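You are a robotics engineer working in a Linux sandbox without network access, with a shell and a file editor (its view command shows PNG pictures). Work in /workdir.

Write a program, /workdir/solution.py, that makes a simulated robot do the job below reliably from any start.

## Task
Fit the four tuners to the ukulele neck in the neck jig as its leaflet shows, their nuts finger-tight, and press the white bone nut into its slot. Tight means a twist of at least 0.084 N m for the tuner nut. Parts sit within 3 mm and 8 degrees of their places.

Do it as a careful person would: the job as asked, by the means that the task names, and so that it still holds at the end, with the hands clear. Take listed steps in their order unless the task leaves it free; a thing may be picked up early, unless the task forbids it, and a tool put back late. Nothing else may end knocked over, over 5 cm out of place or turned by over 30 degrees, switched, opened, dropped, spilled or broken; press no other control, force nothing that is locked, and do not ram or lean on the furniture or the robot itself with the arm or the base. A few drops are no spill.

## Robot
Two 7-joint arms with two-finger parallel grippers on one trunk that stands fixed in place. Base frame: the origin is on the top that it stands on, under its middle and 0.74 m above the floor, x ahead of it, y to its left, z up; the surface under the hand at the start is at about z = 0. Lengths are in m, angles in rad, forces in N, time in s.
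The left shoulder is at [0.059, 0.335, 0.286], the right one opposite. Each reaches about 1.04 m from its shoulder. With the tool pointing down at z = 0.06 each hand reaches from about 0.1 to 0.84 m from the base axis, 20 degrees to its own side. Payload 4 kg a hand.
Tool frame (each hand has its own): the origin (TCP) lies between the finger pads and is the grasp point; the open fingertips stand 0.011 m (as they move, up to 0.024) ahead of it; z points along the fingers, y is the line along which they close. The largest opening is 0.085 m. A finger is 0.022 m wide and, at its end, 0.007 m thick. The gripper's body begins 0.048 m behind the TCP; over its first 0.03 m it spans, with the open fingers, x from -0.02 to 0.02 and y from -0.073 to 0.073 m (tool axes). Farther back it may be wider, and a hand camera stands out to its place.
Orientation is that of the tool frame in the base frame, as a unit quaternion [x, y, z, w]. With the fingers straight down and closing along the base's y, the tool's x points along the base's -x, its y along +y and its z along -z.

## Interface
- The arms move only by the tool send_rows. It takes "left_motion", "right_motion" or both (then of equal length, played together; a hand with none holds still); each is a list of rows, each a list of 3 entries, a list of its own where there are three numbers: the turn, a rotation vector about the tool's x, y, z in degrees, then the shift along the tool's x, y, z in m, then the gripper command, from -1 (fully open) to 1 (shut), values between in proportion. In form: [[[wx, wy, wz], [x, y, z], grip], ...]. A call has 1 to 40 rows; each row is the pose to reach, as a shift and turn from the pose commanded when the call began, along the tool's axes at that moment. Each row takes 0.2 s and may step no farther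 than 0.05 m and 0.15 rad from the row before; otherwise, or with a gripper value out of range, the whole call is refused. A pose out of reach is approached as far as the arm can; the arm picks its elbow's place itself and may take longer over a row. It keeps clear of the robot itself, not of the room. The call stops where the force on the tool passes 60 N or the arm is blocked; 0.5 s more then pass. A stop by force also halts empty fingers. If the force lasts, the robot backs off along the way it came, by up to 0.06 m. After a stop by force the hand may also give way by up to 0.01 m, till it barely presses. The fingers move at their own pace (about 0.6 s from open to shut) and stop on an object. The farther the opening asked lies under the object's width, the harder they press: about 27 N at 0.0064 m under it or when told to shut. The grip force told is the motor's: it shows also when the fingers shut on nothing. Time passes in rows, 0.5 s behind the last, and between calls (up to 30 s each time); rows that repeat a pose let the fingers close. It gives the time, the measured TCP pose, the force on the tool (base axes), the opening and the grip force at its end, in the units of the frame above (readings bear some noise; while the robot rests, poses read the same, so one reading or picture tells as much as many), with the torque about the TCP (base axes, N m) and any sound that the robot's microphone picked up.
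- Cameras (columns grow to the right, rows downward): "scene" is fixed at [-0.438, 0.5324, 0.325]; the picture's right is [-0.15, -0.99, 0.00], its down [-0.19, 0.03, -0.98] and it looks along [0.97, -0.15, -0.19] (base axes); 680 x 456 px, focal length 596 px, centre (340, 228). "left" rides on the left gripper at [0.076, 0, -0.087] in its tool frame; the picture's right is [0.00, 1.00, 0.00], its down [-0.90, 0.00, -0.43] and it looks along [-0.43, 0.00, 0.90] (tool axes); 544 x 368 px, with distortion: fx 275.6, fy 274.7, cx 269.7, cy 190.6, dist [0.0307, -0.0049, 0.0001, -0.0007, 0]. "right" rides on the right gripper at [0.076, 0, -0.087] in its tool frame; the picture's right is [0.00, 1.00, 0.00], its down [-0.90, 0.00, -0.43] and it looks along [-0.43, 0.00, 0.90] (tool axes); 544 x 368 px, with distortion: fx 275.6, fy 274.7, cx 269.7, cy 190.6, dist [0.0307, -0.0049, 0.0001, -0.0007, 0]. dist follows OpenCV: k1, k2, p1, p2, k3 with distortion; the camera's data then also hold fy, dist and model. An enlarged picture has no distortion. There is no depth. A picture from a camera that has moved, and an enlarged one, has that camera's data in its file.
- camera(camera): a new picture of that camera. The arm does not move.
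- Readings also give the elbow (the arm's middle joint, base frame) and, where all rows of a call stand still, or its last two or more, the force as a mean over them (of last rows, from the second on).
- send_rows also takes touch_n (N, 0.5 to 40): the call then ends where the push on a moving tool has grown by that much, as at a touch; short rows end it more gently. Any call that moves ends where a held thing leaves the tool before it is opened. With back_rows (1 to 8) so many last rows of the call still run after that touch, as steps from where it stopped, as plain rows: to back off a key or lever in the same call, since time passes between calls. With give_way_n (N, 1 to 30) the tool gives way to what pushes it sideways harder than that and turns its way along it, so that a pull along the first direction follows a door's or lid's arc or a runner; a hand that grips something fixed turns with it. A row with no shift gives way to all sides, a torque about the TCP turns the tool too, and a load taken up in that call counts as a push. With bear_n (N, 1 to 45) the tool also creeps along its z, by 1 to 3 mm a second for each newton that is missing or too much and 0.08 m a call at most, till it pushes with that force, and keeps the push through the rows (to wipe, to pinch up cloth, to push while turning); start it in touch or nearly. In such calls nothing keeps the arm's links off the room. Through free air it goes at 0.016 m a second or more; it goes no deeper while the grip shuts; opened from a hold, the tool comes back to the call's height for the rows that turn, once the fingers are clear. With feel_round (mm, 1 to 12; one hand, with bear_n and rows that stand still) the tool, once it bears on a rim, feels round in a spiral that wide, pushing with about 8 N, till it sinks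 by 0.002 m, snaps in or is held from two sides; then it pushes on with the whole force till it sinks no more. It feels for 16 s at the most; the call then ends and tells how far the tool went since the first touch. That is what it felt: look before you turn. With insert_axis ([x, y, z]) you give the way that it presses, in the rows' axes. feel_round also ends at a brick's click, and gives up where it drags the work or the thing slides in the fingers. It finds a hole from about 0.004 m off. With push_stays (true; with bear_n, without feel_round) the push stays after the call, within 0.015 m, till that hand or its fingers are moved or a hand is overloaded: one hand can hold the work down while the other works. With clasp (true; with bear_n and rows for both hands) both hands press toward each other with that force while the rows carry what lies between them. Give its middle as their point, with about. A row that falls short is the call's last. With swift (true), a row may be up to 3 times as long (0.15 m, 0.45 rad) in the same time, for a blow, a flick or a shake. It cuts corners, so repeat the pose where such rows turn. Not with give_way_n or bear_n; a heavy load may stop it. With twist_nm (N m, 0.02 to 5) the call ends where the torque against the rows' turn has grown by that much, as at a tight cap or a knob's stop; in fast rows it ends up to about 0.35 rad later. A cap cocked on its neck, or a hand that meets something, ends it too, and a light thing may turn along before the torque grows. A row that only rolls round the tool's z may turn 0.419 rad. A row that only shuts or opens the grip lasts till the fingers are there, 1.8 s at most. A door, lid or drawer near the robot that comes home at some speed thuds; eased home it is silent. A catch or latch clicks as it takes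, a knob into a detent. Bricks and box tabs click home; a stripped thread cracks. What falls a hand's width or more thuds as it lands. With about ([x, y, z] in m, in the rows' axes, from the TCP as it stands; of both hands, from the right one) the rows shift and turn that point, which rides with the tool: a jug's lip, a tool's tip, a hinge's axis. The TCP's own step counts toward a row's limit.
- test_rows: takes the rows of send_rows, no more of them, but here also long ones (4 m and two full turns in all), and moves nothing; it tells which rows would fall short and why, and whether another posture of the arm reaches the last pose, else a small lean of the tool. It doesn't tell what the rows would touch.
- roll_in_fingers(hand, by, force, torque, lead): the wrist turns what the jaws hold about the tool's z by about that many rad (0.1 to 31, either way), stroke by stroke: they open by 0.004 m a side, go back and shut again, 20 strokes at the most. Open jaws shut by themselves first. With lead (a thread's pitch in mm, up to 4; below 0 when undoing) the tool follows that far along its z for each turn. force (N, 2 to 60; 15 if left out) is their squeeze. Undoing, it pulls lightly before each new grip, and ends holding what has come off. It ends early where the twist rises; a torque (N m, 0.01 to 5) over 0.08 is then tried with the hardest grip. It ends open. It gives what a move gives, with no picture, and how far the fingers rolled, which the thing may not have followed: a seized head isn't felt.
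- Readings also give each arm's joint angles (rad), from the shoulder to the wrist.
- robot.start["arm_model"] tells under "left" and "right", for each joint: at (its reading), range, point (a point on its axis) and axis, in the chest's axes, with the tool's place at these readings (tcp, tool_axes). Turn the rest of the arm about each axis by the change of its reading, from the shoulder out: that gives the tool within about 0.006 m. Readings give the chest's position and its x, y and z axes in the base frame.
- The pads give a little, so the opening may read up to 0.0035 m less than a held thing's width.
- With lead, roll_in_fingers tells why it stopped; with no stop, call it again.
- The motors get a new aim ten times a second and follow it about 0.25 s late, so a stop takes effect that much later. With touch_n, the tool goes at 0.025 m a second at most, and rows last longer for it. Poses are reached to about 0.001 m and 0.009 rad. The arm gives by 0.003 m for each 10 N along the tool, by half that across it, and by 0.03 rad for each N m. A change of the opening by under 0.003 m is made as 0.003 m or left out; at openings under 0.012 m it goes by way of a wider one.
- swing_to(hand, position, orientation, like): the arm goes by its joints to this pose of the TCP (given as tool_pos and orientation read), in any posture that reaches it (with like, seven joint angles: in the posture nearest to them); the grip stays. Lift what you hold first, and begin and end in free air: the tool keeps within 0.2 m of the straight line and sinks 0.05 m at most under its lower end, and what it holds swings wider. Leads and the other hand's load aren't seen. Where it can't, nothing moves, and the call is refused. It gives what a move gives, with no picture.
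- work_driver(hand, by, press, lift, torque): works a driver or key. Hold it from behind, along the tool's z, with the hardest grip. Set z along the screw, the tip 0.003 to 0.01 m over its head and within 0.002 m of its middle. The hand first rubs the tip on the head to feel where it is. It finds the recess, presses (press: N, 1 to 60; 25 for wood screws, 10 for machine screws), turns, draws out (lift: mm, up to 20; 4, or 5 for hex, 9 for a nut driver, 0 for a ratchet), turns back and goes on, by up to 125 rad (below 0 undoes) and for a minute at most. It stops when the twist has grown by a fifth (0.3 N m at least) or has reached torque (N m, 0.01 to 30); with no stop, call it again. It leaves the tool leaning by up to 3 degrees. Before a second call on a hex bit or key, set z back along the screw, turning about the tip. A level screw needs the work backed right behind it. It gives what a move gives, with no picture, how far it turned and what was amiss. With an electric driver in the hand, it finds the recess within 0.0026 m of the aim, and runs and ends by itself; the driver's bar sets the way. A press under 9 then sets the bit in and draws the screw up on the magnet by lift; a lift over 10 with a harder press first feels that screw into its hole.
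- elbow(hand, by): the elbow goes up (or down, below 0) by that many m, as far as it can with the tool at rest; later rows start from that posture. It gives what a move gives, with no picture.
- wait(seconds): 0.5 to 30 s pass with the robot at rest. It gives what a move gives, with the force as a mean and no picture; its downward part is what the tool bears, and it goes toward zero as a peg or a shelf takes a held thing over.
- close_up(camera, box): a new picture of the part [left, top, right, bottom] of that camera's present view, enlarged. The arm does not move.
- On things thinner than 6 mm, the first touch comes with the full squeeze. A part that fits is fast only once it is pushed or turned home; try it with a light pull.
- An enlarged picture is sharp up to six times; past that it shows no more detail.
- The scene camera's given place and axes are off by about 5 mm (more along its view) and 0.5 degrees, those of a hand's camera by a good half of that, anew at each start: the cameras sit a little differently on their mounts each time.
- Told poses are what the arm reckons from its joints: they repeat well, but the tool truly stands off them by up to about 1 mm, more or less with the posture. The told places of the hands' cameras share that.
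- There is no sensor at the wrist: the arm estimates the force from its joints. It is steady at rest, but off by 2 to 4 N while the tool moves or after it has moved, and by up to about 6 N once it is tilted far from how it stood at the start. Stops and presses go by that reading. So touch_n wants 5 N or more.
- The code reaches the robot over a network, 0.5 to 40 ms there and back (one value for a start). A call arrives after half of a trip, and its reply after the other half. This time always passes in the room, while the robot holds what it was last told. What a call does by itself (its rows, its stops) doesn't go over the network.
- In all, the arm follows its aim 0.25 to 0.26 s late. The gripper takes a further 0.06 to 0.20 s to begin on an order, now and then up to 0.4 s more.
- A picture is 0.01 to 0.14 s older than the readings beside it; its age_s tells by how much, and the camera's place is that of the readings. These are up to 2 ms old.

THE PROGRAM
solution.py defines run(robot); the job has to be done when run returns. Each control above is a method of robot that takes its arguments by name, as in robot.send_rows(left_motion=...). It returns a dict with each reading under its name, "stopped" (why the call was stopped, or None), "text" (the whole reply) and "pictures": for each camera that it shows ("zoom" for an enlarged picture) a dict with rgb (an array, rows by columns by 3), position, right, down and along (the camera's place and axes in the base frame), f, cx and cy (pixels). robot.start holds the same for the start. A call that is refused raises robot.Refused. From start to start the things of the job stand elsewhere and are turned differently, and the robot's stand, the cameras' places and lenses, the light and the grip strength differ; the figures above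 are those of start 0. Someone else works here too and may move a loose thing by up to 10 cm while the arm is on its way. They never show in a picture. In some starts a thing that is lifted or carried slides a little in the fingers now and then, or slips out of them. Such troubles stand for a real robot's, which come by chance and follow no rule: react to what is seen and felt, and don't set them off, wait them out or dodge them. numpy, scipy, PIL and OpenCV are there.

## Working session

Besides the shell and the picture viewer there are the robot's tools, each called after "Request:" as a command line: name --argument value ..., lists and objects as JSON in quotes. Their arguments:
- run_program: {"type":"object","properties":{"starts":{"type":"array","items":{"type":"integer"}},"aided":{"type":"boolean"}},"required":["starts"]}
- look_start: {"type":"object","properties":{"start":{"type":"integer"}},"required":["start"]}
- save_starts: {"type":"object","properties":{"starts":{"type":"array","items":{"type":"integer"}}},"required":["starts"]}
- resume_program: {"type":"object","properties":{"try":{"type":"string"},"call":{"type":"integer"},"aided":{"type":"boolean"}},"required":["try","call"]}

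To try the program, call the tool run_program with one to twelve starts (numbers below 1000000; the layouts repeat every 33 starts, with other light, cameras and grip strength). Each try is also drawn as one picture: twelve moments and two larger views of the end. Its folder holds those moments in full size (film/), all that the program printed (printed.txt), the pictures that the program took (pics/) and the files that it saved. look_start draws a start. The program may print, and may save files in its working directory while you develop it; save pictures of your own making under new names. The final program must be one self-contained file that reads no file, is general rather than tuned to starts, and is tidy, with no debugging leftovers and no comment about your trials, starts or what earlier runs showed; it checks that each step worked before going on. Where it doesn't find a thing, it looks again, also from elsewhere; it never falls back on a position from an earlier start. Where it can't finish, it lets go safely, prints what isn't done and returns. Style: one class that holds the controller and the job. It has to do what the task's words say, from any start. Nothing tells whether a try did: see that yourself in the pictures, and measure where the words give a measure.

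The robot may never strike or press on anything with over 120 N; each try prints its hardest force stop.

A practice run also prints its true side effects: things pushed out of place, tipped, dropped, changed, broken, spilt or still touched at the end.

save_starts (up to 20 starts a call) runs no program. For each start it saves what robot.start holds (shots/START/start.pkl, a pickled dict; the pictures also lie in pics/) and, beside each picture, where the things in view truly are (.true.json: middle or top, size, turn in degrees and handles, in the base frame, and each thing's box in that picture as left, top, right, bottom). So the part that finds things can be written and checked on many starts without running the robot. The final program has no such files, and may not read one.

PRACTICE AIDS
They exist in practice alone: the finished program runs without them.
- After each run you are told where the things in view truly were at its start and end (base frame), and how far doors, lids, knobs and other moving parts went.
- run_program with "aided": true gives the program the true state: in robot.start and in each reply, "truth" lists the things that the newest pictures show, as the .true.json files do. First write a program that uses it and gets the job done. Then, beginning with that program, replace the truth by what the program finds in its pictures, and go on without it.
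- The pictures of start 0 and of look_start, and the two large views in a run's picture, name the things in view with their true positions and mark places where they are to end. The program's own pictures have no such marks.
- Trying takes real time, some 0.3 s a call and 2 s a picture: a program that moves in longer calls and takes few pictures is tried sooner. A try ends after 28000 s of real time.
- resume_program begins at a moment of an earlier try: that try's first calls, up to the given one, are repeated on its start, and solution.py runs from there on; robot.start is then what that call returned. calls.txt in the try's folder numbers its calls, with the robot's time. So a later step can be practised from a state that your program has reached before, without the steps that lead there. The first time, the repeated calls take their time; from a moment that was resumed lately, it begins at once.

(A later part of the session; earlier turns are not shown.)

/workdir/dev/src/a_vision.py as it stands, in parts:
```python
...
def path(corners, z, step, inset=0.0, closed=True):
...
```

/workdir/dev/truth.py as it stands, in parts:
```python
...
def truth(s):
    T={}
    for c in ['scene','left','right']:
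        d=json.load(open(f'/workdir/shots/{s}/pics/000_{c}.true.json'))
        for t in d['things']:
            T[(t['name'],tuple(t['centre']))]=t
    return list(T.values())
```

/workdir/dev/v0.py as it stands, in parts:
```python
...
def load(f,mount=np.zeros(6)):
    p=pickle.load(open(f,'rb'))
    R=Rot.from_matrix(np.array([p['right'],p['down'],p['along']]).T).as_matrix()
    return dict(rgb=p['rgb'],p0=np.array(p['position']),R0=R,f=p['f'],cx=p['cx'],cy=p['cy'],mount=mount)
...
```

```bash
cd /workdir; cat dev/core0.py; cat dev/e3.py; cat dev/util.py; cat dev/truth.py; cat dev/mont.py
```

```text
import numpy as np, cv2, pickle
from scipy.spatial.transform import Rotation as Rot
np.set_printoptions(suppress=True,linewidth=200,precision=4)
DOWN=np.diag([-1.,1.,-1.])
def turn(v): return Rot.from_rotvec(v).as_matrix()
def rotvec(R): return Rot.from_matrix(R).as_rotvec()
def upright(yaw,lean=0.): return turn([0,0,yaw])@turn([0,-lean,0])@DOWN
CAM=np.array([0.076,0,-0.0866]); CAX=np.array([-0.4305,0,0.9026])
class B:
    def __init__(s,robot):
        s.r=robot; s.st=robot.start; s.grip={'left':-1,'right':-1}
        s.arm=robot.start['arm_model']; s.chest=np.array(robot.start['chest position'])
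    def fk(s,h,q):
        m=s.arm[h]; R=np.eye(3); t=s.chest.copy(); P=[];A=[]
        for p,a,d in zip(np.array(m['point']),np.array(m['axis']),np.array(q)-m['at']):
            P.append(R@p+t); A.append(R@a); Q=turn(a*d); t=t+R@(p-Q@p); R=R@Q
        return R@m['tcp']+t,R@np.array(m['tool_axes']).T,np.array(P),np.array(A)
    def ik(s,h,p,R):
        sh=s.chest+s.arm[h]['point'][0]; w=p-R[:,2]*0.31
        az=np.arctan2(w[1]-sh[1],w[0]-sh[0])
        q=np.array([az*s.arm[h]['axis'][0][2],0.6,0,1.6,0,0.9,0]); free=[0,1,3,4,5,6]
        for i in range(40):
            t,Q,P,A=s.fk(h,q)
            if i==0:
                q[6]=np.arctan2(np.cross(Q[:,0],R[:,0])@A[6],Q[:,0]@R[:,0]); continue
            e=np.r_[p-t,0.3*rotvec(R@Q.T)]
            if np.abs(e).max()<1e-4: break
            J=np.vstack([np.cross(A,t-P).T,0.3*A.T])[:,free]
            q[free]+=np.clip(np.linalg.solve(J.T@J+1e-4*np.eye(6),J.T@e),-.4,.4)
        q[6]=(q[6]+np.pi)%(2*np.pi)-np.pi
        return q
    def pose(s,h):
        return np.array(s.st[h+'_tool_pos']),Rot.from_quat(s.st[h+'_orientation']).as_matrix()
    def rep(s,tag,h,p,R):
        p1,R1=s.pose(h)
        print(tag,h,np.round(p,4),'err',np.round((p1-p)*1000,1),np.round(np.degrees(rotvec(R1@R.T)),2),s.st['stopped'] or '','F',s.st[h+'_contact_force'],'w',s.st[h+'_width'],'t',s.st['time'],'q',np.round(s.st[h+'_joint angles'],2))
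    def swing(s,h,p,R):
        p=np.array(p,float); q=s.ik(h,p,R)
        s.st=s.r.swing_to(hand=h,position=list(p),orientation=list(Rot.from_matrix(R).as_quat()),like=list(q))
        s.rep('swing',h,p,R); 
        if np.abs(q-s.st[h+'_joint angles']).max()>0.05: print('   wanted',q)
    def go(s,h,p,R,grip=None,step=0.04,rstep=0.14,hold=0,**kw):
        if grip is not None: s.grip[h]=grip
        p0,R0=s.pose(h)
        d=R0.T@(np.array(p)-p0); w=rotvec(R0.T@R)
        n=int(max(1,np.ceil(np.linalg.norm(d)/step),np.ceil(np.linalg.norm(w)/rstep)))
        rows=[[list(np.degrees(w*i/n)),list(d*i/n),s.grip[h]] for i in range(1,n+1)]
        rows+=[rows[-1]]*hold
        s.st=s.r.send_rows(**{h+'_motion':rows},**kw)
        s.rep('go',h,p,R); return s.st
    def aim(s,h,target,dist,yaw,lean=0.):
        R=upright(yaw,lean); c=np.array(target)-R@CAX*dist
        s.swing(h,c-R@CAM,R)
    def zoom(s,h,name,target,z):
        p,R=s.pose(h); c=R.T@(np.array(target)-p)-CAM
        u=270+275*c[1]/(c@CAX); v=190+275*(c@[-0.9026,0,-0.4305])/(c@CAX)
        o=s.r.close_up(camera=h,box=[u-272/z,v-184/z,u+272/z,v+184/z]); pic=o['pictures']['zoom']
        pic['st']={k:v for k,v in s.st.items() if k.startswith(h)}
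        cv2.imwrite(name+'.png',pic['rgb'][:,:,::-1]); pickle.dump(pic,open(name+'.pkl','wb'))
        return pic
def run(robot):
    b=B(robot); J=np.array([0.321,-0.011,0.012]); rad=np.radians
    for h,y0 in (('left',0),('right',0)):
        o='right' if h=='left' else 'left'
        b.swing(o,[0.38,-0.36 if o=='right' else 0.33,0.33],upright(rad(0 if o=='right' else 20)))
        k=0
        for yaw,z,dx,dy in [(0,.09,0,0),(90,.09,0,0),(180,.09,0,0),(250,.09,0,0),(180,.06,0,0),(90,.06,0,0),(0,.06,0,0),(0,.14,0,0),(0,.10,0.03,0.04),(0,.10,-0.03,-0.04)]:
            b.swing(h,J*[1,1,0]+[dx,dy,z],upright(rad(yaw if h=='left' else -yaw)))
            b.zoom(h,h+'cal%d'%k,J,2 if z>.08 else 1.7); k+=1
        b.swing(h,[0.321,0.15,0.10],upright(0))
        for i,g in enumerate([-1,0.3,1]):
            b.go(h,*b.pose(h),grip=g); p,R=b.pose(h)
            b.zoom(h,h+'fin%d'%i,p+R@[0.011,0,0.003],[1.8,3.5,4][i])
        for xy in ([0.321,-0.011],[0.27,-0.011],[0.27,-0.11]):
            b.swing(h,xy+[0.06],upright(0))
            b.go(h,xy+[0.015],upright(0),touch_n=5,step=0.003); print(b.st['text'].split('\n')[0:2])
            b.st=robot.wait(seconds=0.5); b.rep('wait',h,np.array(xy+[0]),upright(0))
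            b.go(h,xy+[0.06],upright(0))
        b.go(h,*b.pose(h),grip=-1)
        b.swing(h,[0.3,-0.1,0.12],upright(0))
        if h=='left':
            for i,(yaw,lean,t,z) in enumerate([(4,-25,[0.438,0.02,0.012],2.3),(4,15,[0.438,0.02,0.012],2.3),(94,0,[0.438,0.02,0.012],1.8),(4,15,[0.435,0.085,0.018],6),(4,-25,[0.435,0.085,0.018],6),(94,0,[0.435,0.085,0.018],6)]):
                b.aim(h,t,0.22,rad(yaw),rad(lean)); b.zoom(h,'neck%d'%i,t,z)
        else:
            t=[0.3,-0.215,0.02]
            for i,(yaw,lean) in enumerate([(-46,-25),(-46,-5),(-136,20),(-226,25)]):
                b.aim(h,t,0.22,rad(yaw),rad(lean)); b.zoom(h,'tun%d'%i,t,4.5)
            t=[0.4,-0.2,0.012]
            for i,(yaw,lean) in enumerate([(0,-25),(0,10),(-90,10)]):
                b.aim(h,t,0.22,rad(yaw),rad(lean)); b.zoom(h,'rack%d'%i,t,2.2)
import sys,pickle,glob,os,time
sys.path.insert(0,'/workdir/dev'); sys.path.insert(0,'/workdir/dev/src')
from a_vision import *
from truth import truth
np.set_printoptions(suppress=True,linewidth=200,precision=3)
def startview(s,c):
    st=pickle.load(open(f'/workdir/shots/{s}/start.pkl','rb')); p=st['pictures'][c]; h=c if c!='scene' else 'left'
    rgb=p['rgb']
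    if 'dist' in p:
        K=np.array([[p['f'],0,p['cx']],[0,p['fy'],p['cy']],[0,0,1]]); K2=K.copy(); K2[1,1]=p['f']
        rgb=cv2.undistort(rgb,K,p['dist'],None,K2)
    return SimpleNamespace(rgb=rgb.astype(np.float32),eye=p['position'],axes=np.array([p['right'],p['down'],p['along']]).T,f=p['f'],centre=np.array([p['cx'],p['cy']]),size=rgb.shape[1::-1],
        tcp=np.array(st[h+'_tool_pos']),tool=Rotation.from_quat(st[h+'_orientation']).as_matrix(),width=st[h+'_width'])
def show(v,outs=(),k=1.0,text=None,mask=False):
    im=cv2.resize(np.clip(v.rgb,0,255).astype(np.uint8)[:,:,::-1],None,fx=k,fy=k,interpolation=cv2.INTER_CUBIC)
    if mask:
        u,w=np.meshgrid(np.arange(4,v.size[0]-4,5),np.arange(4,v.size[1]-4,5)); px=np.stack([u,w],-1)
        for p in px[~visible(v,unproject(v,px,0.))]: cv2.circle(im,(int(p[0]*k),int(p[1]*k)),0,(0,0,255),-1)
    for n,E in enumerate(outs):
        for p in project(v,E[:,:3]):
            if np.all(np.abs(p)<1e4): cv2.circle(im,tuple(np.round((p+0.5)*k-0.5).astype(int).tolist()),0 if k<1.3 else 1,[(0,255,0),(255,255,0),(255,0,255),(0,0,255)][n%4],-1)
    if text: cv2.putText(im,text,(3,13),0,0.42,(0,255,255),1)
    return im
def sheet(ims,cols,out='/workdir/dev/m.png'):
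    h=max(i.shape[0] for i in ims); w=max(i.shape[1] for i in ims); rows=(len(ims)+cols-1)//cols
    W=np.zeros((rows*h,cols*w,3),np.uint8)
    for k,i in enumerate(ims): W[k//cols*h:k//cols*h+i.shape[0],k%cols*w:k%cols*w+i.shape[1]]=i
    cv2.imwrite(out,W)
import json,pickle
def truth(s):
    T={}
    for c in ['scene','left','right']:
        d=json.load(open(f'/workdir/shots/{s}/pics/000_{c}.true.json'))
        for t in d['things']:
            T[(t['name'],tuple(t['centre']))]=t
    return list(T.values())
import sys,cv2,numpy as np
def mont(out,files,cols=2,scale=1.0):
    ims=[cv2.imread(f) for f in files]
    ims=[cv2.resize(i,None,fx=scale,fy=scale,interpolation=cv2.INTER_CUBIC if scale>1 else cv2.INTER_AREA) for i in ims]
    h=max(i.shape[0] for i in ims); w=max(i.shape[1] for i in ims)
    rows=(len(ims)+cols-1)//cols
    W=np.zeros((rows*h,cols*w,3),np.uint8)
    for k,i in enumerate(ims):
        cv2.putText(i,files[k].split('/')[-1][:-4],(3,14),0,0.45,(0,255,255),1)
        W[k//cols*h:k//cols*h+i.shape[0],k%cols*w:k%cols*w+i.shape[1]]=i
    cv2.imwrite(out,W)
if __name__=='__main__':
    mont('/workdir/dev/m.png',sys.argv[3:],int(sys.argv[1]),float(sys.argv[2]))
```

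View /workdir/start0/pics/000_scene.png

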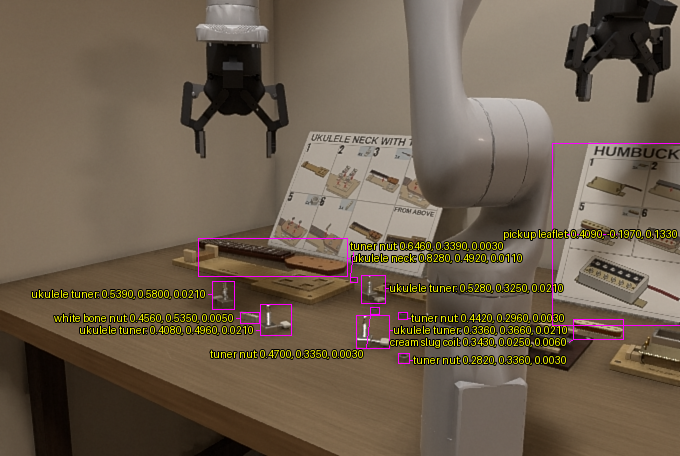

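```bash
cd /workdir; python3 - <<'E'
import sys; sys.path.insert(0,'dev')
from truth import truth
import json
for t in truth(6): print(json.dumps(t)[:400])
import pickle
st=pickle.load(open('shots/6/start.pkl','rb'))
print(st.keys()); print(st['arm_model']); print(st['text'][:1500])
E
cat runs/006_start6/calls.txt | head -20; ls runs/006_start6 | head -50; cat dev/cal1.py
```

```text
{"name": "ukulele neck", "centre": [0.43, 0.148, 0.011], "size": [0.376, 0.074, 0.021], "yaw": -86.0, "tilt": 0, "foot_top_z": [0.0, 0.021], "box": [415, 136, 554, 188]}
{"name": "ukulele tuner", "centre": [0.052, -0.115, 0.021], "size": [0.022, 0.044, 0.042], "yaw": 119.0, "tilt": 0, "foot_top_z": [0.0, 0.042]}
{"name": "brass tuner washer", "centre": [0.409, -0.137, 0.013], "size": [0.016, 0.016, 0.002], "yaw": -76.0, "tilt": 56, "foot_top_z": [0.004, 0.022], "box": [353, 138, 361, 149]}
{"name": "ukulele tuner", "centre": [0.431, -0.072, 0.021], "size": [0.022, 0.044, 0.042], "yaw": -98.0, "tilt": 0, "foot_top_z": [0.0, 0.042], "box": [386, 141, 413, 171]}
{"name": "brass tuner washer", "centre": [0.397, -0.181, 0.015], "size": [0.016, 0.016, 0.002], "yaw": -86.0, "tilt": 0, "foot_top_z": [0.014, 0.016], "box": [322, 130, 334, 142]}
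{"name": "ukulele tuner", "centre": [0.225, -0.011, 0.021], "size": [0.022, 0.044, 0.042], "yaw": -142.0, "tilt": 0, "foot_top_z": [0.0, 0.042], "box": [466, -3, 481, 7]}
{"name": "brass tuner washer", "centre": [0.4, -0.22, 0.015], "size": [0.016, 0.016, 0.002], "yaw": -90.0, "tilt": 0, "foot_top_z": [0.014, 0.016], "box": [294, 132, 306, 143]}
{"name": "ukulele tuner", "centre": [0.306, -0.223, 0.021], "size": [0.022, 0.044, 0.042], "yaw": 134.0, "tilt": 0, "foot_top_z": [0.0, 0.042], "box": [286, 46, 318, 83]}
{"name": "brass tuner washer", "centre": [0.405, -0.272, 0.007], "size": [0.016, 0.016, 0.002], "yaw": -94.0, "tilt": 0, "foot_top_z": [0.006, 0.008], "box": [258, 133, 269, 144]}
{"name": "tuner nut", "centre": [0.231, -0.18, 0.003], "size": [0.013, 0.015, 0.006], "yaw": 28.0, "tilt": 0, "foot_top_z": [0.0, 0.006], "box": [334, -1, 345, 3]}
{"name": "tuner nut", "centre": [0.488, -0.093, 0.003], "size": [0.013, 0.015, 0.006], "yaw": -125.0, "tilt": 0, "foot_top_z": [0.0, 0.006], "box": [371, 186, 380, 195]}
{"name": "tuner nut", "centre": [0.442, -0.329, 0.003], "size": [0.013, 0.015, 0.006], "yaw": 154.0, "tilt": 0, "foot_top_z": [0.0, 0.006], "box": [221, 157, 231, 168]}
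{"name": "tuner nut", "centre": [0.132, -0.038, 0.003], "size": [0.013, 0.015, 0.006], "yaw": 57.0, "tilt": 0, "foot_top_z": [0.0, 0.006]}
{"name": "white bone nut", "centre": [0.054, -0.166, 0.005], "size": [0.006, 0.036, 0.01], "yaw": 41.0, "tilt": 0, "foot_top_z": [0.0, 0.01]}
{"name": "tuner leaflet", "centre": [0.629, 0.01, 0.133], "size": [0.42, 0.193, 0.265], "yaw": -90.0, "tilt": 0, "foot_top_z": [0.0, 0.265], "box": [300, 214, 557, 386]}
{"name": "maple spacer", "centre": [0.362, -0.45, 0.016], "size": [0.054, 0.008, 0.004], "yaw": -90.0, "tilt": 0, "foot_top_z": [0.014, 0.018], "box": [110, 105, 153, 112]}
dict_keys(['stopped', 'text', 'time', 'left_tool_pos', 'left_orientation', 'left_contact_force', 'left_wrist_torque', 'left_width', 'left_finger_force', 'left_joint angles', 'left_elbow', 'right_tool_pos', 'right_orientation', 'right_contact_force', 'right_wrist_torque', 'right_width', 'right_finger_force', 'right_joint angles', 'right_elbow', 'chest position', 'chest axes', 'pictures', 'arm_model'])
{'left': {'at': [0.05341, 0.35901, -0.61558, 1.46904, 0.20682, 1.37497, 2.45446], 'range': [[-3.05433, 3.05433], [-2.19911, 2.19911], [-3.05433, 3.05433], [0.03491, 2.53073], [-3.05433, 3.05433], [-2.04204, 2.04204], [-3.05433, 3.05433]], 'point': [[0.06, 0.33, -0.1283], [0.0603, 0.3354, 0.0], [0.1344, 0.3378, 0.197], [0.2045, 0.3288, 0.3953], [0.3601, 0.1954, 0.3569], [0.441, 0.13, 0.3367], [0.4413, 0.1293, 0.1693]], 'axis': [[0.0, 0.0, -1.0], [0.0533, 0.9986, 0.0], [0.3509, -0.0187, 0.9362], [0.5833, 0.7865, -0.2029], [0.7644, -0.616, -0.1903], [0.6273, 0.7788, -0.0013], [0.0026, -0.0037, -1.0]], 'slides': [False, False, False, False, False, False, False], 'tcp': [0.4417, 0.1287, 0.0272], 'tool_axes': [[-1.0, -0.009, -0.0026], [-0.009, 1.0, -0.0038], [0.0026, -0.0037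, -1.0]]}, 'right': {'at': [2.10958, -0.56618, 1.2987, 1.80188, 0.54472, 1.51791, 2.24886], 'range': [[-3.05433, 3.05433], [-2.19911, 2.19911], [-3.05433, 3.05433], [0.03491, 2.53073], [-3.05433, 3.05433], [-2.04204, 2.04204], [-3.05433, 3.05433]], 'point': [[0.06, -0.33, -0.1283], [0.0646, -0.3272, 0.0], [0.128, -0.4208, 0.1776], [0.1818, -0.5141, 0.3584], [0.3086, -0.3488, 0.3507], [0.3751, -0.2665, 0.3451], [0.375, -0.2665, 0.1776]], 'axis': [[0.0, 0.0, 1.0], [-0.8583, -0.5131, 0.0], [-0.2752, 0.4604, -0.844], [-0.6478, 0.5599, 0.5167], [-0.6285, -0.776, 0.0529], [-0.7771, 0.6293, -0.0009], [-0.0006, 0.0006, 1.0]], 'slides': [False, False, False, False, False, False, False], 'tcp': [0.3751, -0.2666, 0.0356], 'tool_axes': [[-1.0, 0.0027, -0.0006], [0.0027, 1.0, -0.0006], [0.0006, -0.0006, -1.0]]}}
time: 0.0
left_tool_pos: [0.4417, 0.1287, 0.3132]
left_orientation: [-0.004, 1.0, -0.002, 0.001]
left_contact_force: [0.0, 0.0, 0.0]
left_wrist_torque: [0.0, 0.0, 0.0]
left_width: 0.0852
left_finger_force: 0.2
left_joint angles: [0.054, 0.36, -0.616, 1.47, 0.208, 1.375, 2.454]
left_elbow: [0.2051, 0.3292, 0.681]
right_tool_pos: [0.3751, -0.2666, 0.3214]
right_orientation: [0.002, 1.0, 0.0, 0.0]
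right_contact_force: [0.0, 0.0, 0.0]
right_wrist_torque: [0.0, 0.0, 0.0]
right_width: 0.0852
right_finger_force: 0.0
right_joint angles: [2.11, -0.565, 1.299, 1.801, 0.545, 1.518, 2.248]
right_elbow: [0.1821, -0.514, 0.6441]
chest position: [0.0001, 0.0, 0.2859]
chest axes: [[1.0, 0.0, 0.0], [0.0, 1.0, 0.0], [0.0, 0.0, 1.0]]
1 15.9 s swing_to
2 18.8 s swing_to
3 18.8 s close_up
4 24.0 s swing_to
5 24.0 s close_up
6 29.2 s swing_to
7 29.2 s close_up
8 33.4 s swing_to
9 33.4 s close_up
10 37.6 s swing_to
11 37.6 s close_up
12 42.7 s swing_to
13 42.7 s close_up
14 48.0 s swing_to
15 48.0 s close_up
16 49.4 s swing_to
17 49.4 s close_up
18 50.5 s swing_to
19 50.5 s close_up
20 51.9 s swing_to
calls.txt
film
film.png
leftcal0.pkl
leftcal0.png
leftcal1.pkl
leftcal1.png
leftcal2.pkl
leftcal2.png
leftcal3.pkl
leftcal3.png
leftcal4.pkl
leftcal4.png
leftcal5.pkl
leftcal5.png
leftcal6.pkl
leftcal6.png
leftcal7.pkl
leftcal7.png
leftcal8.pkl
leftcal8.png
leftcal9.pkl
leftcal9.png
leftfin0.pkl
leftfin0.png
leftfin1.pkl
leftfin1.png
leftfin2.pkl
leftfin2.png
neck0.pkl
neck0.png
neck1.pkl
neck1.png
neck2.pkl
neck2.png
neck3.pkl
neck3.png
neck4.pkl
neck4.png
neck5.pkl
neck5.png
pics
printed.txt
rack0.pkl
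rack0.png
rack1.pkl
rack1.png
rack2.pkl
rack2.png
rightcal0.pkl
import sys; sys.path.insert(0,'/workdir/dev')
from v0 import *
np.set_printoptions(suppress=True,linewidth=200,precision=2)
d='/workdir/runs/006_start6/'
def jig(W=.088,H=.072,pw=.023,ph=.021,a=.048,b=.04):
    return np.vstack([rect(0,0,W,H,0,20,.003)]+[rect(sx*a/2,sy*b/2,pw,ph,0,8,.003,True) for sx in(-1,1) for sy in (-1,1)])
for h in ('left','right'):
    V=[load(d+f'{h}cal{i}.pkl') for i in range(10)]
    per=[]
    for k,v in enumerate(V):
        best=None
        for dx in np.arange(-.008,.0081,.002):
          for dy in np.arange(-.008,.0081,.002):
            q,n,w=edges(v,place(jig(),0.321+dx,-0.011+dy,.015,np.pi/2),3)
            if best is None or w.sum()>best[0]: best=(w.sum(),dx,dy)
        x=fit([v],lambda x,i:(place(jig(),*x),None),[0.321+best[1],-.011+best[2],.015,np.pi/2],[8,4,2],[1e-3]*3+[1e-2])
        p,R,w=tool(d+f'{h}cal{k}.pkl')
        print(np.round(x*1000,2),'cam in tool',R.T@(v['p0']-p)*1000,Rot.from_matrix(R.T@v['R0']).as_rotvec()*1000); per.append(x)
    def model(x,i): return place(jig(),*x[6:10]),x[:6]
    def r0(x):
        return np.concatenate([(proj(v,model(x,i)[0][::8,:3],x[:6])-proj(v,place(jig(),*per[i])[::8,:3])).ravel() for i,v in enumerate(V)]+[[(x[8]-.015)*1e6]])
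    x=least_squares(r0,np.r_[np.zeros(6),per[0]],x_scale=1e-3).x
    x=fit(V,model,x,[5,3,2],1e-3,True,prior=lambda x:[(x[8]-.015)*1e6])
    for v in V:
        v['mount']=x[:6]
        y=fit([v],lambda y,i:(place(jig(),*y),None),x[6:10],[3,2],[1e-3]*3+[1e-2]); print(np.round((y-x[6:10])*1000,2))
    np.save(f'/workdir/dev/mount6{h}.npy',x[:6])
    y=fit(V,lambda y,i:(place(jig(*y),*x[6:10]),None),[.088,.072,.023,.021,.048,.04],[2],1e-3,True)
```

```bash
cd /workdir; d=runs/006_start6; python3 dev/mont.py 3 0.9 $d/leftcal0.png $d/leftcal5.png $d/leftfin1.png $d/leftfin2.png $d/neck1.png $d/neck2.png $d/tun1.png $d/rack1.png $d/neck3.png; cat $d/printed.txt | cut -c1-220 | sed -n 1,40p
```

```text
swing right [ 0.38 -0.36  0.33] err [-0.2  0.6 -0.4] [-0.23 -0.11  0.34]  F [-0.6, 0.4, 0.5] w 0.0852 t 15.9 q [-0.1   0.03 -0.    1.75  0.    1.35 -3.04]
swing left [ 0.321 -0.011  0.09 ] err [ 0.1 -0.1 -0.6] [ 0.    0.11 -0.11]  F [0.4, 0.5, 1.0] w 0.0852 t 18.8 q [ 0.89  0.57 -0.03  1.87  0.02  0.7   2.21]
swing left [ 0.321 -0.011  0.09 ] err [0.2 0.2 0.1] [ 0.    0.16 -0.16]  F [-0.8, -0.5, -0.4] w 0.0852 t 24.0 q [ 0.9   0.57 -0.02  1.87  0.01  0.7   0.65]
swing left [ 0.321 -0.011  0.09 ] err [ 0.  -0.1  0.2] [-0.23  0.23 -0.34]  F [-0.2, -0.9, -0.8] w 0.0852 t 29.2 q [ 0.92  0.57  0.02  1.87 -0.02  0.7  -0.89]
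swing left [ 0.321 -0.011  0.09 ] err [ 0.4  0.3 -0.2] [-0.16  0.03  0.05]  F [-0.4, -0.4, -0.4] w 0.0852 t 33.4 q [ 0.93  0.57  0.03  1.87 -0.03  0.7  -2.1 ]
swing left [ 0.321 -0.011  0.06 ] err [-0.3  0.1 -0.3] [ 0.23 -0.   -0.11]  F [0.8, 1.0, 0.4] w 0.0852 t 37.6 q [ 0.91  0.63 -0.01  1.89  0.01  0.62 -0.92]
swing left [ 0.321 -0.011  0.06 ] err [ 0.2  0.1 -0.4] [ 0.08 -0.24 -0.16]  F [0.4, -0.2, 0.0] w 0.0852 t 42.7 q [ 0.89  0.63 -0.03  1.89  0.04  0.62  0.62]
swing left [ 0.321 -0.011  0.06 ] err [-0.2  0.1 -0.3] [-0.23  0.    0.34]  F [0.2, -0.5, -0.3] w 0.0852 t 48.0 q [ 0.91  0.63 -0.01  1.9   0.01  0.61  2.22]
swing left [ 0.321 -0.011  0.14 ] err [-0.3  0.3 -0.1] [-0.23  0.   -0.23]  F [0.2, -0.3, -1.2] w 0.0852 t 49.4 q [ 0.92  0.48  0.    1.82 -0.    0.84  2.23]
swing left [0.351 0.029 0.1  ] err [-0.4  0.5 -0.6] [-0.23  0.11 -0.23]  F [-1.2, -0.7, 1.6] w 0.0852 t 50.5 q [ 0.79  0.53 -0.01  1.9   0.    0.7   2.35]
swing left [ 0.291 -0.051  0.1  ] err [-0.2 -0.7 -0.1] [-0.11  0.   -0.23]  F [0.7, 0.8, -0.9] w 0.0852 t 51.9 q [ 1.01  0.58 -0.02  1.81  0.02  0.75  2.11]
swing left [0.321 0.15  0.1  ] err [ 0.1  0.2 -0.3] [-0.23 -0.11 -0.23]  F [1.0, -1.3, -0.2] w 0.0852 t 53.9 q [ 0.56  0.37 -0.05  2.22  0.03  0.54  2.52]
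   wanted [ 0.5997  0.3726  0.      2.2208 -0.0001  0.5483  2.542 ]
go left [0.3211 0.1502 0.0997] err [ 0.3 -0.5  0.3] [ 0.11 -0.    0.  ]  F [1.0, -1.4, -0.3] w 0.0852 t 54.6 q [ 0.56  0.37 -0.05  2.22  0.03  0.55  2.51]
go left [0.3214 0.1497 0.1   ] err [-0.1  0.  -0.1] [0. 0. 0.]  F [0.9, -1.4, -0.3] w 0.0296 t 56.1 q [ 0.56  0.37 -0.05  2.22  0.03  0.55  2.51]
go left [0.3213 0.1497 0.0999] err [ 0.   0.1 -0.1] [0. 0. 0.]  F [1.0, -1.4, -0.3] w 0.0 t 57.0 q [ 0.56  0.37 -0.05  2.22  0.03  0.55  2.51]
swing left [ 0.321 -0.011  0.06 ] err [ 0.1 -0.3 -0.2] [ 0.    0.   -0.23]  F [-0.3, 0.4, -0.9] w 0.0 t 58.6 q [ 0.89  0.63 -0.03  1.89  0.03  0.62  2.2 ]
go left [ 0.321 -0.011  0.015] err [-0.1  0.5 24.7] [-0.23  0.   -0.23] stopped in row 9 (left hand): the force on the tool changed by as much as was asked; the commanded pose now lies on the row's line, as far along as 
['time: 60.9', 'left_tool_pos: [0.3209, -0.0105, 0.0397]']
wait left [ 0.321 -0.011  0.   ] err [-0.1  0.5 39.7] [-0.23  0.   -0.23]  F [-0.7, 0.6, 1.1] w 0.0 t 61.9 q [ 0.89  0.67 -0.04  1.91  0.04  0.56  2.2 ]
go left [ 0.321 -0.011  0.06 ] err [0.1 0.  0.3] [0.34 0.   0.34]  F [-0.3, -1.0, -0.7] w 0.0 t 62.6 q [ 0.89  0.63 -0.04  1.89  0.04  0.62  2.18]
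swing left [ 0.27  -0.011  0.06 ] err [-0.1 -0.5  0.2] [-0.23  0.   -0.23]  F [2.5, 0.0, -1.4] w 0.0 t 63.6 q [ 1.01  0.59 -0.01  2.    0.    0.56  2.13]
go left [ 0.27  -0.011  0.015] err [-0.1 -0.1 21.2] [0.23 0.11 0.23] stopped in row 10 (left hand): the force on the tool changed by as much as was asked; the commanded pose now lies on the row's line, as far along as th
['time: 66.2', 'left_tool_pos: [0.2699, -0.0111, 0.0362]']
wait left [ 0.27  -0.011  0.   ] err [ 0.  -0.2 36.2] [0.23 0.11 0.23]  F [0.5, -0.5, 2.0] w 0.0 t 67.2 q [ 1.01  0.64 -0.01  2.    0.01  0.5   2.11]
go left [ 0.27  -0.011  0.06 ] err [0.  0.  0.5] [-0.11  0.    0.11]  F [-0.1, -0.6, -1.3] w 0.0 t 67.9 q [ 1.    0.59 -0.02  1.99  0.02  0.56  2.11]
swing left [ 0.27 -0.11  0.06] err [ 0.1  0.2 -0.1] [0.   0.   0.11]  F [-1.1, 0.4, 1.4] w 0.0 t 69.5 q [ 1.1   0.72 -0.03  1.69  0.03  0.74  1.99]
go left [ 0.27  -0.11   0.015] err [ 0.4 -0.5  9.4] [0.   0.   0.11] stopped in row 15 (left hand): the force on the tool changed by as much as was asked; the commanded pose now lies on the row's line, as far along as th
['time: 73.0', 'left_tool_pos: [0.2704, -0.1105, 0.0244]']
wait left [ 0.27 -0.11  0.  ] err [ 0.4 -0.5 24.4] [0.   0.   0.11]  F [-0.5, 0.0, 0.3] w 0.0 t 74.0 q [ 1.1   0.78 -0.04  1.7   0.04  0.65  1.98]
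go left [ 0.27 -0.11  0.06] err [-1.3  1.  -0.1] [-0.11  0.   -0.34]  F [-0.1, -0.2, -1.6] w 0.0 t 74.7 q [ 1.09  0.72 -0.05  1.7   0.05  0.73  1.98]
go left [ 0.2687 -0.109   0.0599] err [ 0.1 -0.1 -0.4] [0. 0. 0.]  F [-0.2, -0.1, -1.5] w 0.0852 t 76.0 q [ 1.09  0.72 -0.05  1.69  0.05  0.73  1.98]
swing left [ 0.3  -0.1   0.12] err [0.5 0.  0.3] [-0.11  0.    0.11]  F [-1.1, 0.2, -0.8] w 0.0852 t 77.2 q [ 1.07  0.63  0.01  1.62 -0.01  0.89  2.09]
swing left [0.4683 0.0221 0.1214] err [ 0.3  0.3 -0.1] [-0.05 -0.04  0.  ]  F [-1.4, -0.6, -1.9] w 0.0852 t 79.6 q [ 0.51  0.92  0.01  1.11 -0.24  1.49  2.64]
swing left [0.3911 0.0167 0.1153] err [ 0.3  0.1 -0.3] [-0.06  0.16 -0.08]  F [1.9, -1.2, -1.1] w 0.0852 t 82.8 q [ 0.87  0.5  -0.04  1.94  0.42  0.59  1.83]
swing left [0.4393 0.0013 0.124 ] err [0.1 0.4 0. ] [-0.08  0.08 -0.11]  F [-1.3, 0.7, -0.5] w 0.0852 t 86.6 q [ 0.71  0.64 -0.    1.58  0.    0.92  0.79]
swing left [0.3881 0.0817 0.1213] err [ 0.1 -0.3 -0.3] [-0.07 -0.06  0.04]  F [-0.3, -0.7, -1.1] w 0.0852 t 90.6 q [ 0.79  0.41 -0.    2.09  0.42  0.5   1.92]
swing left [0.4653 0.0871 0.1274] err [-0.5 -0.  -0.1] [ 0.07 -0.15 -0.02]  F [-0.4, 1.2, -1.4] w 0.0852 t 94.0 q [ 0.38  0.84 -0.06  1.26 -0.16  1.43  2.7 ]
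   wanted [ 0.4092  0.8395  0.      1.2615 -0.1979  1.4355  2.7286]
swing left [0.4363 0.0663 0.13  ] err [-0.   0.1 -0.1] [ 0.16  0.17 -0.19]  F [0.4, -0.5, -1.9] w 0.0852 t 99.9 q [ 0.6   0.56 -0.02  1.72  0.01  0.87  0.88]
```

View /workdir/dev/m.png

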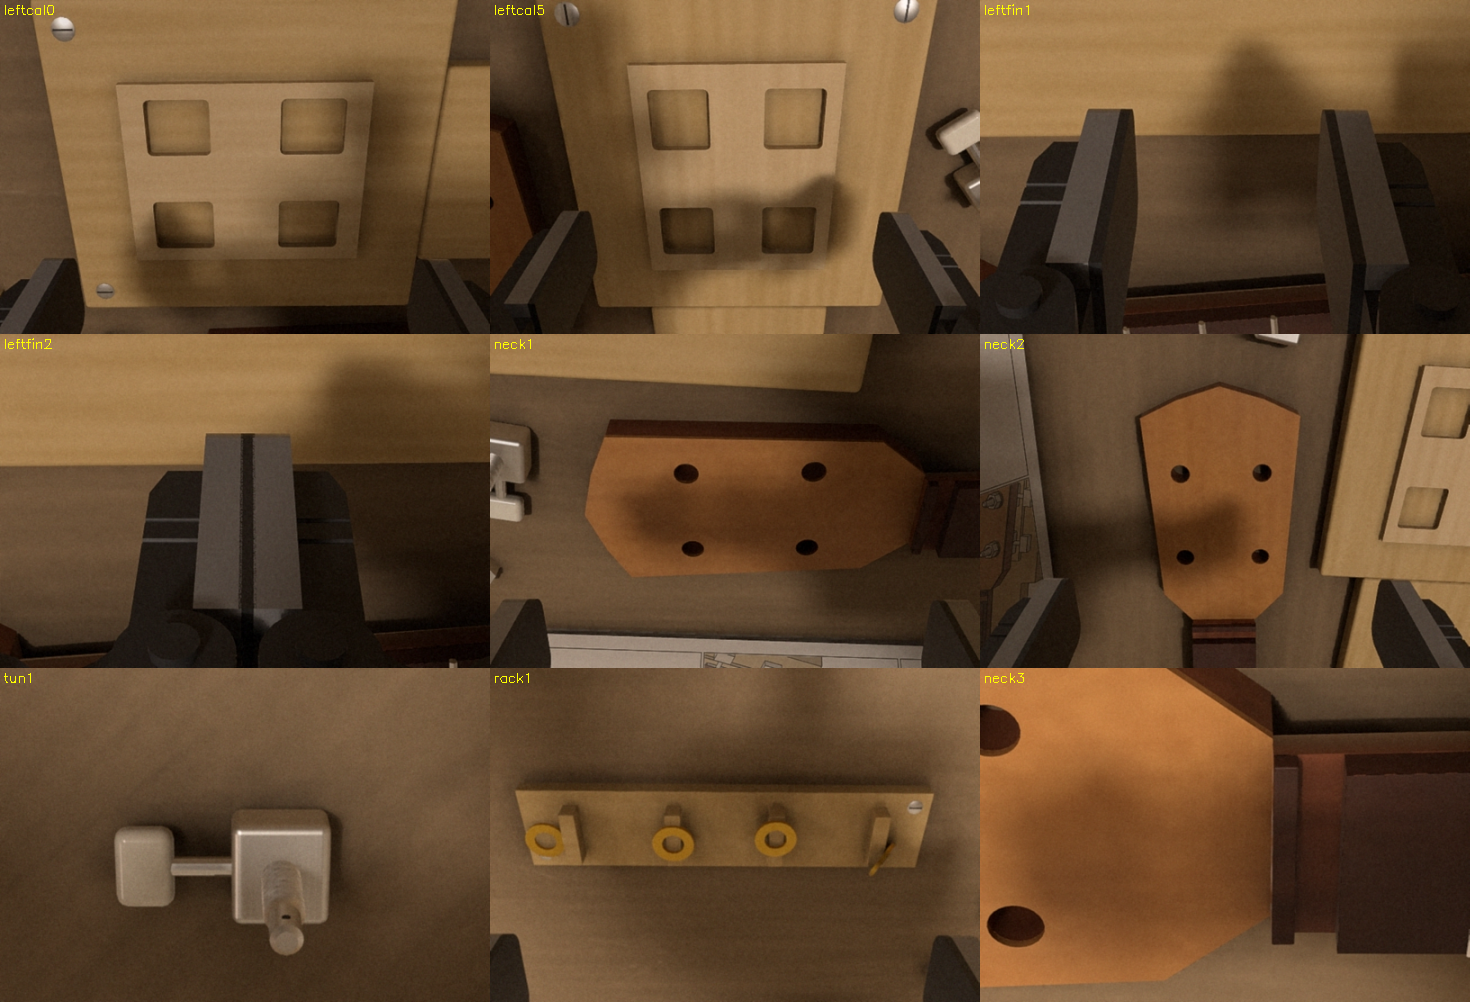

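```bash
cd /workdir; python3 - <<'E'
import sys; sys.path.insert(0,'dev')
from truth import truth
import numpy as np, json
L=np.array([.06,.33]);R=np.array([.06,-.33])
for s in range(33):
    T=truth(s); out=[]
    W=[t for t in T if 'washer' in t['name']]
    nk=[t for t in T if t['name']=='ukulele neck']
    for t in T:
        if t['name'] in('ukulele tuner','tuner nut','white bone nut','ukulele neck','brass tuner washer'):
            c=np.array(t['centre'][:2]); l=np.linalg.norm(c-L); r=np.linalg.norm(c-R); m=np.linalg.norm(c)
            if l<0.27 or l>0.70 or m<0.15: out.append('%s(%.2f,%.2f) L%.2f R%.2f%s'%({'ukulele tuner':'T','tuner nut':'N','white bone nut':'B','ukulele neck':'NECK','brass tuner washer':'W'}[t['name']],c[0],c[1],l,r,' M%.2f'%m if m<.15 else ''))
    n=len([t for t in T if t['name'] in('ukulele tuner','tuner nut','white bone nut','ukulele neck','brass tuner washer')])
    print(s,n,'neck',nk[0]['centre'][:2] if nk else None,'|',' '.join(out))
E
python3 - <<'E'
import json
d=json.load(open('/workdir/shots/6/pics/000_left.true.json')); print(d.keys()); 
for k in d:
    if k!='things': print(k,d[k])
E
```

```text
0 14 neck [0.828, 0.492] | NECK(0.83,0.49) L0.78 R1.12 N(0.28,0.34) L0.22 R0.70
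1 13 neck [0.445, 0.112] | T(0.05,-0.08) L0.41 R0.25 M0.09 N(0.52,-0.26) L0.75 R0.46 N(0.48,-0.25) L0.72 R0.43
2 13 neck [0.454, 0.264] | T(0.05,-0.12) L0.45 R0.21 M0.13
3 14 neck [0.734, 0.398] | N(0.30,0.34) L0.24 R0.71
4 13 neck [0.438, 0.196] | 
5 13 neck [0.316, 0.214] | T(0.07,0.12) L0.21 R0.45 M0.14 B(-0.05,-0.11) L0.45 R0.25 M0.12
6 14 neck [0.43, 0.148] | T(0.05,-0.12) L0.45 R0.22 M0.13 N(0.44,-0.33) L0.76 R0.38 N(0.13,-0.04) L0.37 R0.30 M0.14
7 11 neck [0.421, 0.172] | 
8 14 neck [0.828, 0.493] | NECK(0.83,0.49) L0.79 R1.13
9 14 neck [0.439, 0.188] | N(0.19,0.24) L0.16 R0.59
10 14 neck [0.833, 0.487] | NECK(0.83,0.49) L0.79 R1.12 T(0.27,0.24) L0.23 R0.61
11 14 neck [0.453, 0.292] | B(0.19,0.21) L0.18 R0.55
12 11 neck [0.395, 0.2] | N(0.51,-0.22) L0.71 R0.46 B(0.14,0.02) L0.32 R0.36 M0.14
13 14 neck [0.737, 0.394] | N(0.33,0.35) L0.27 R0.73
14 13 neck [0.356, 0.265] | T(0.01,0.10) L0.23 R0.44 M0.10 B(0.13,-0.02) L0.36 R0.31 M0.13
15 14 neck [0.466, 0.239] | N(0.40,-0.30) L0.71 R0.34
16 13 neck [0.461, 0.124] | N(0.49,-0.33) L0.79 R0.43 N(0.24,-0.36) L0.71 R0.19
17 13 neck [0.44, 0.198] | 
18 13 neck [0.435, 0.196] | T(0.58,-0.19) L0.73 R0.53
19 13 neck [0.413, 0.244] | T(0.13,-0.02) L0.36 R0.32 M0.13
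20 14 neck [0.774, 0.43] | NECK(0.77,0.43) L0.72 R1.04
21 14 neck [0.441, 0.122] | N(0.58,-0.24) L0.77 R0.53 B(0.48,-0.29) L0.75 R0.42
22 13 neck [0.461, 0.309] | N(0.19,0.18) L0.20 R0.53 N(0.11,0.04) L0.30 R0.37 M0.12
23 13 neck [0.431, 0.314] | T(0.18,0.09) L0.27 R0.44
24 14 neck [0.468, 0.328] | T(0.16,0.16) L0.20 R0.50 N(0.15,0.22) L0.14 R0.56 N(0.04,0.17) L0.16 R0.50
25 14 neck [0.383, 0.196] | T(0.36,-0.34) L0.73 R0.30 N(0.14,0.15) L0.19 R0.49
26 14 neck [0.444, 0.179] | T(0.23,-0.36) L0.71 R0.18 N(0.49,-0.26) L0.73 R0.44
27 14 neck [0.45, 0.197] | N(0.20,0.12) L0.26 R0.47
28 14 neck [0.436, 0.234] | T(0.10,-0.09) L0.42 R0.24 M0.14 T(0.12,-0.03) L0.36 R0.31 M0.12 B(0.12,0.05) L0.28 R0.39 M0.13
29 14 neck [0.396, 0.196] | T(0.19,0.16) L0.21 R0.50
30 14 neck [0.44, 0.295] | T(0.16,0.21) L0.16 R0.55 N(0.47,-0.24) L0.71 R0.42 B(0.51,-0.21) L0.70 R0.47
31 11 neck [0.4, 0.241] | T(0.48,-0.25) L0.71 R0.43 B(0.20,0.22) L0.17 R0.57
32 14 neck [0.449, 0.168] | T(0.11,-0.05) L0.39 R0.28 M0.12 N(0.49,-0.35) L0.81 R0.44
dict_keys(['time_s', 'things'])
time_s 0.0
```

View /workdir/runs/006_start6/film.png

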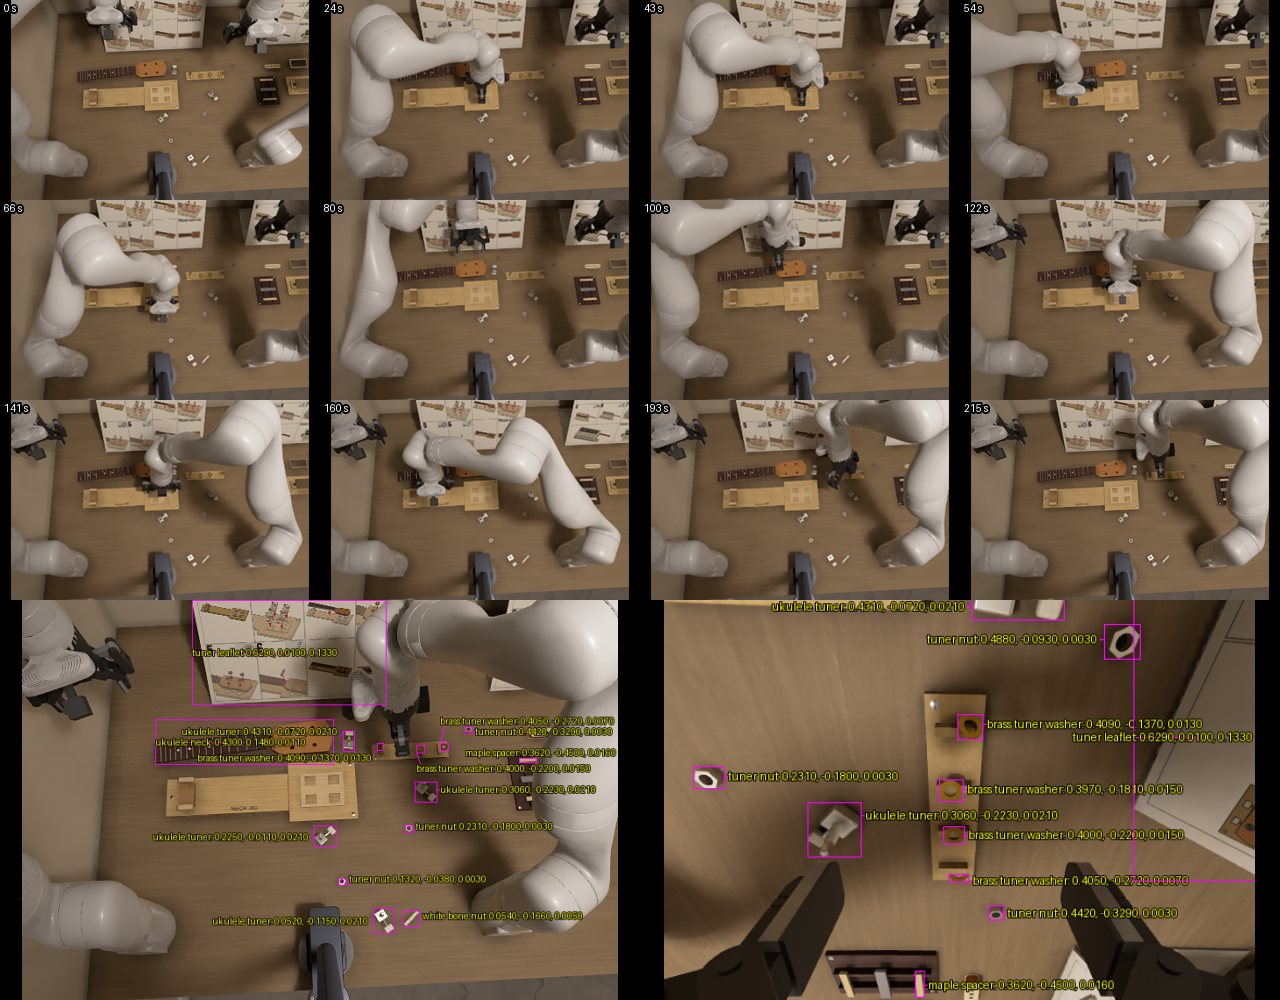

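```bash
cd /workdir; python3 dev/mont.py 6 0.48 $(for s in $(seq 0 17); do echo shots/$s/pics/000_left.png shots/$s/pics/000_right.png; done)
```

```text
(no output)
```

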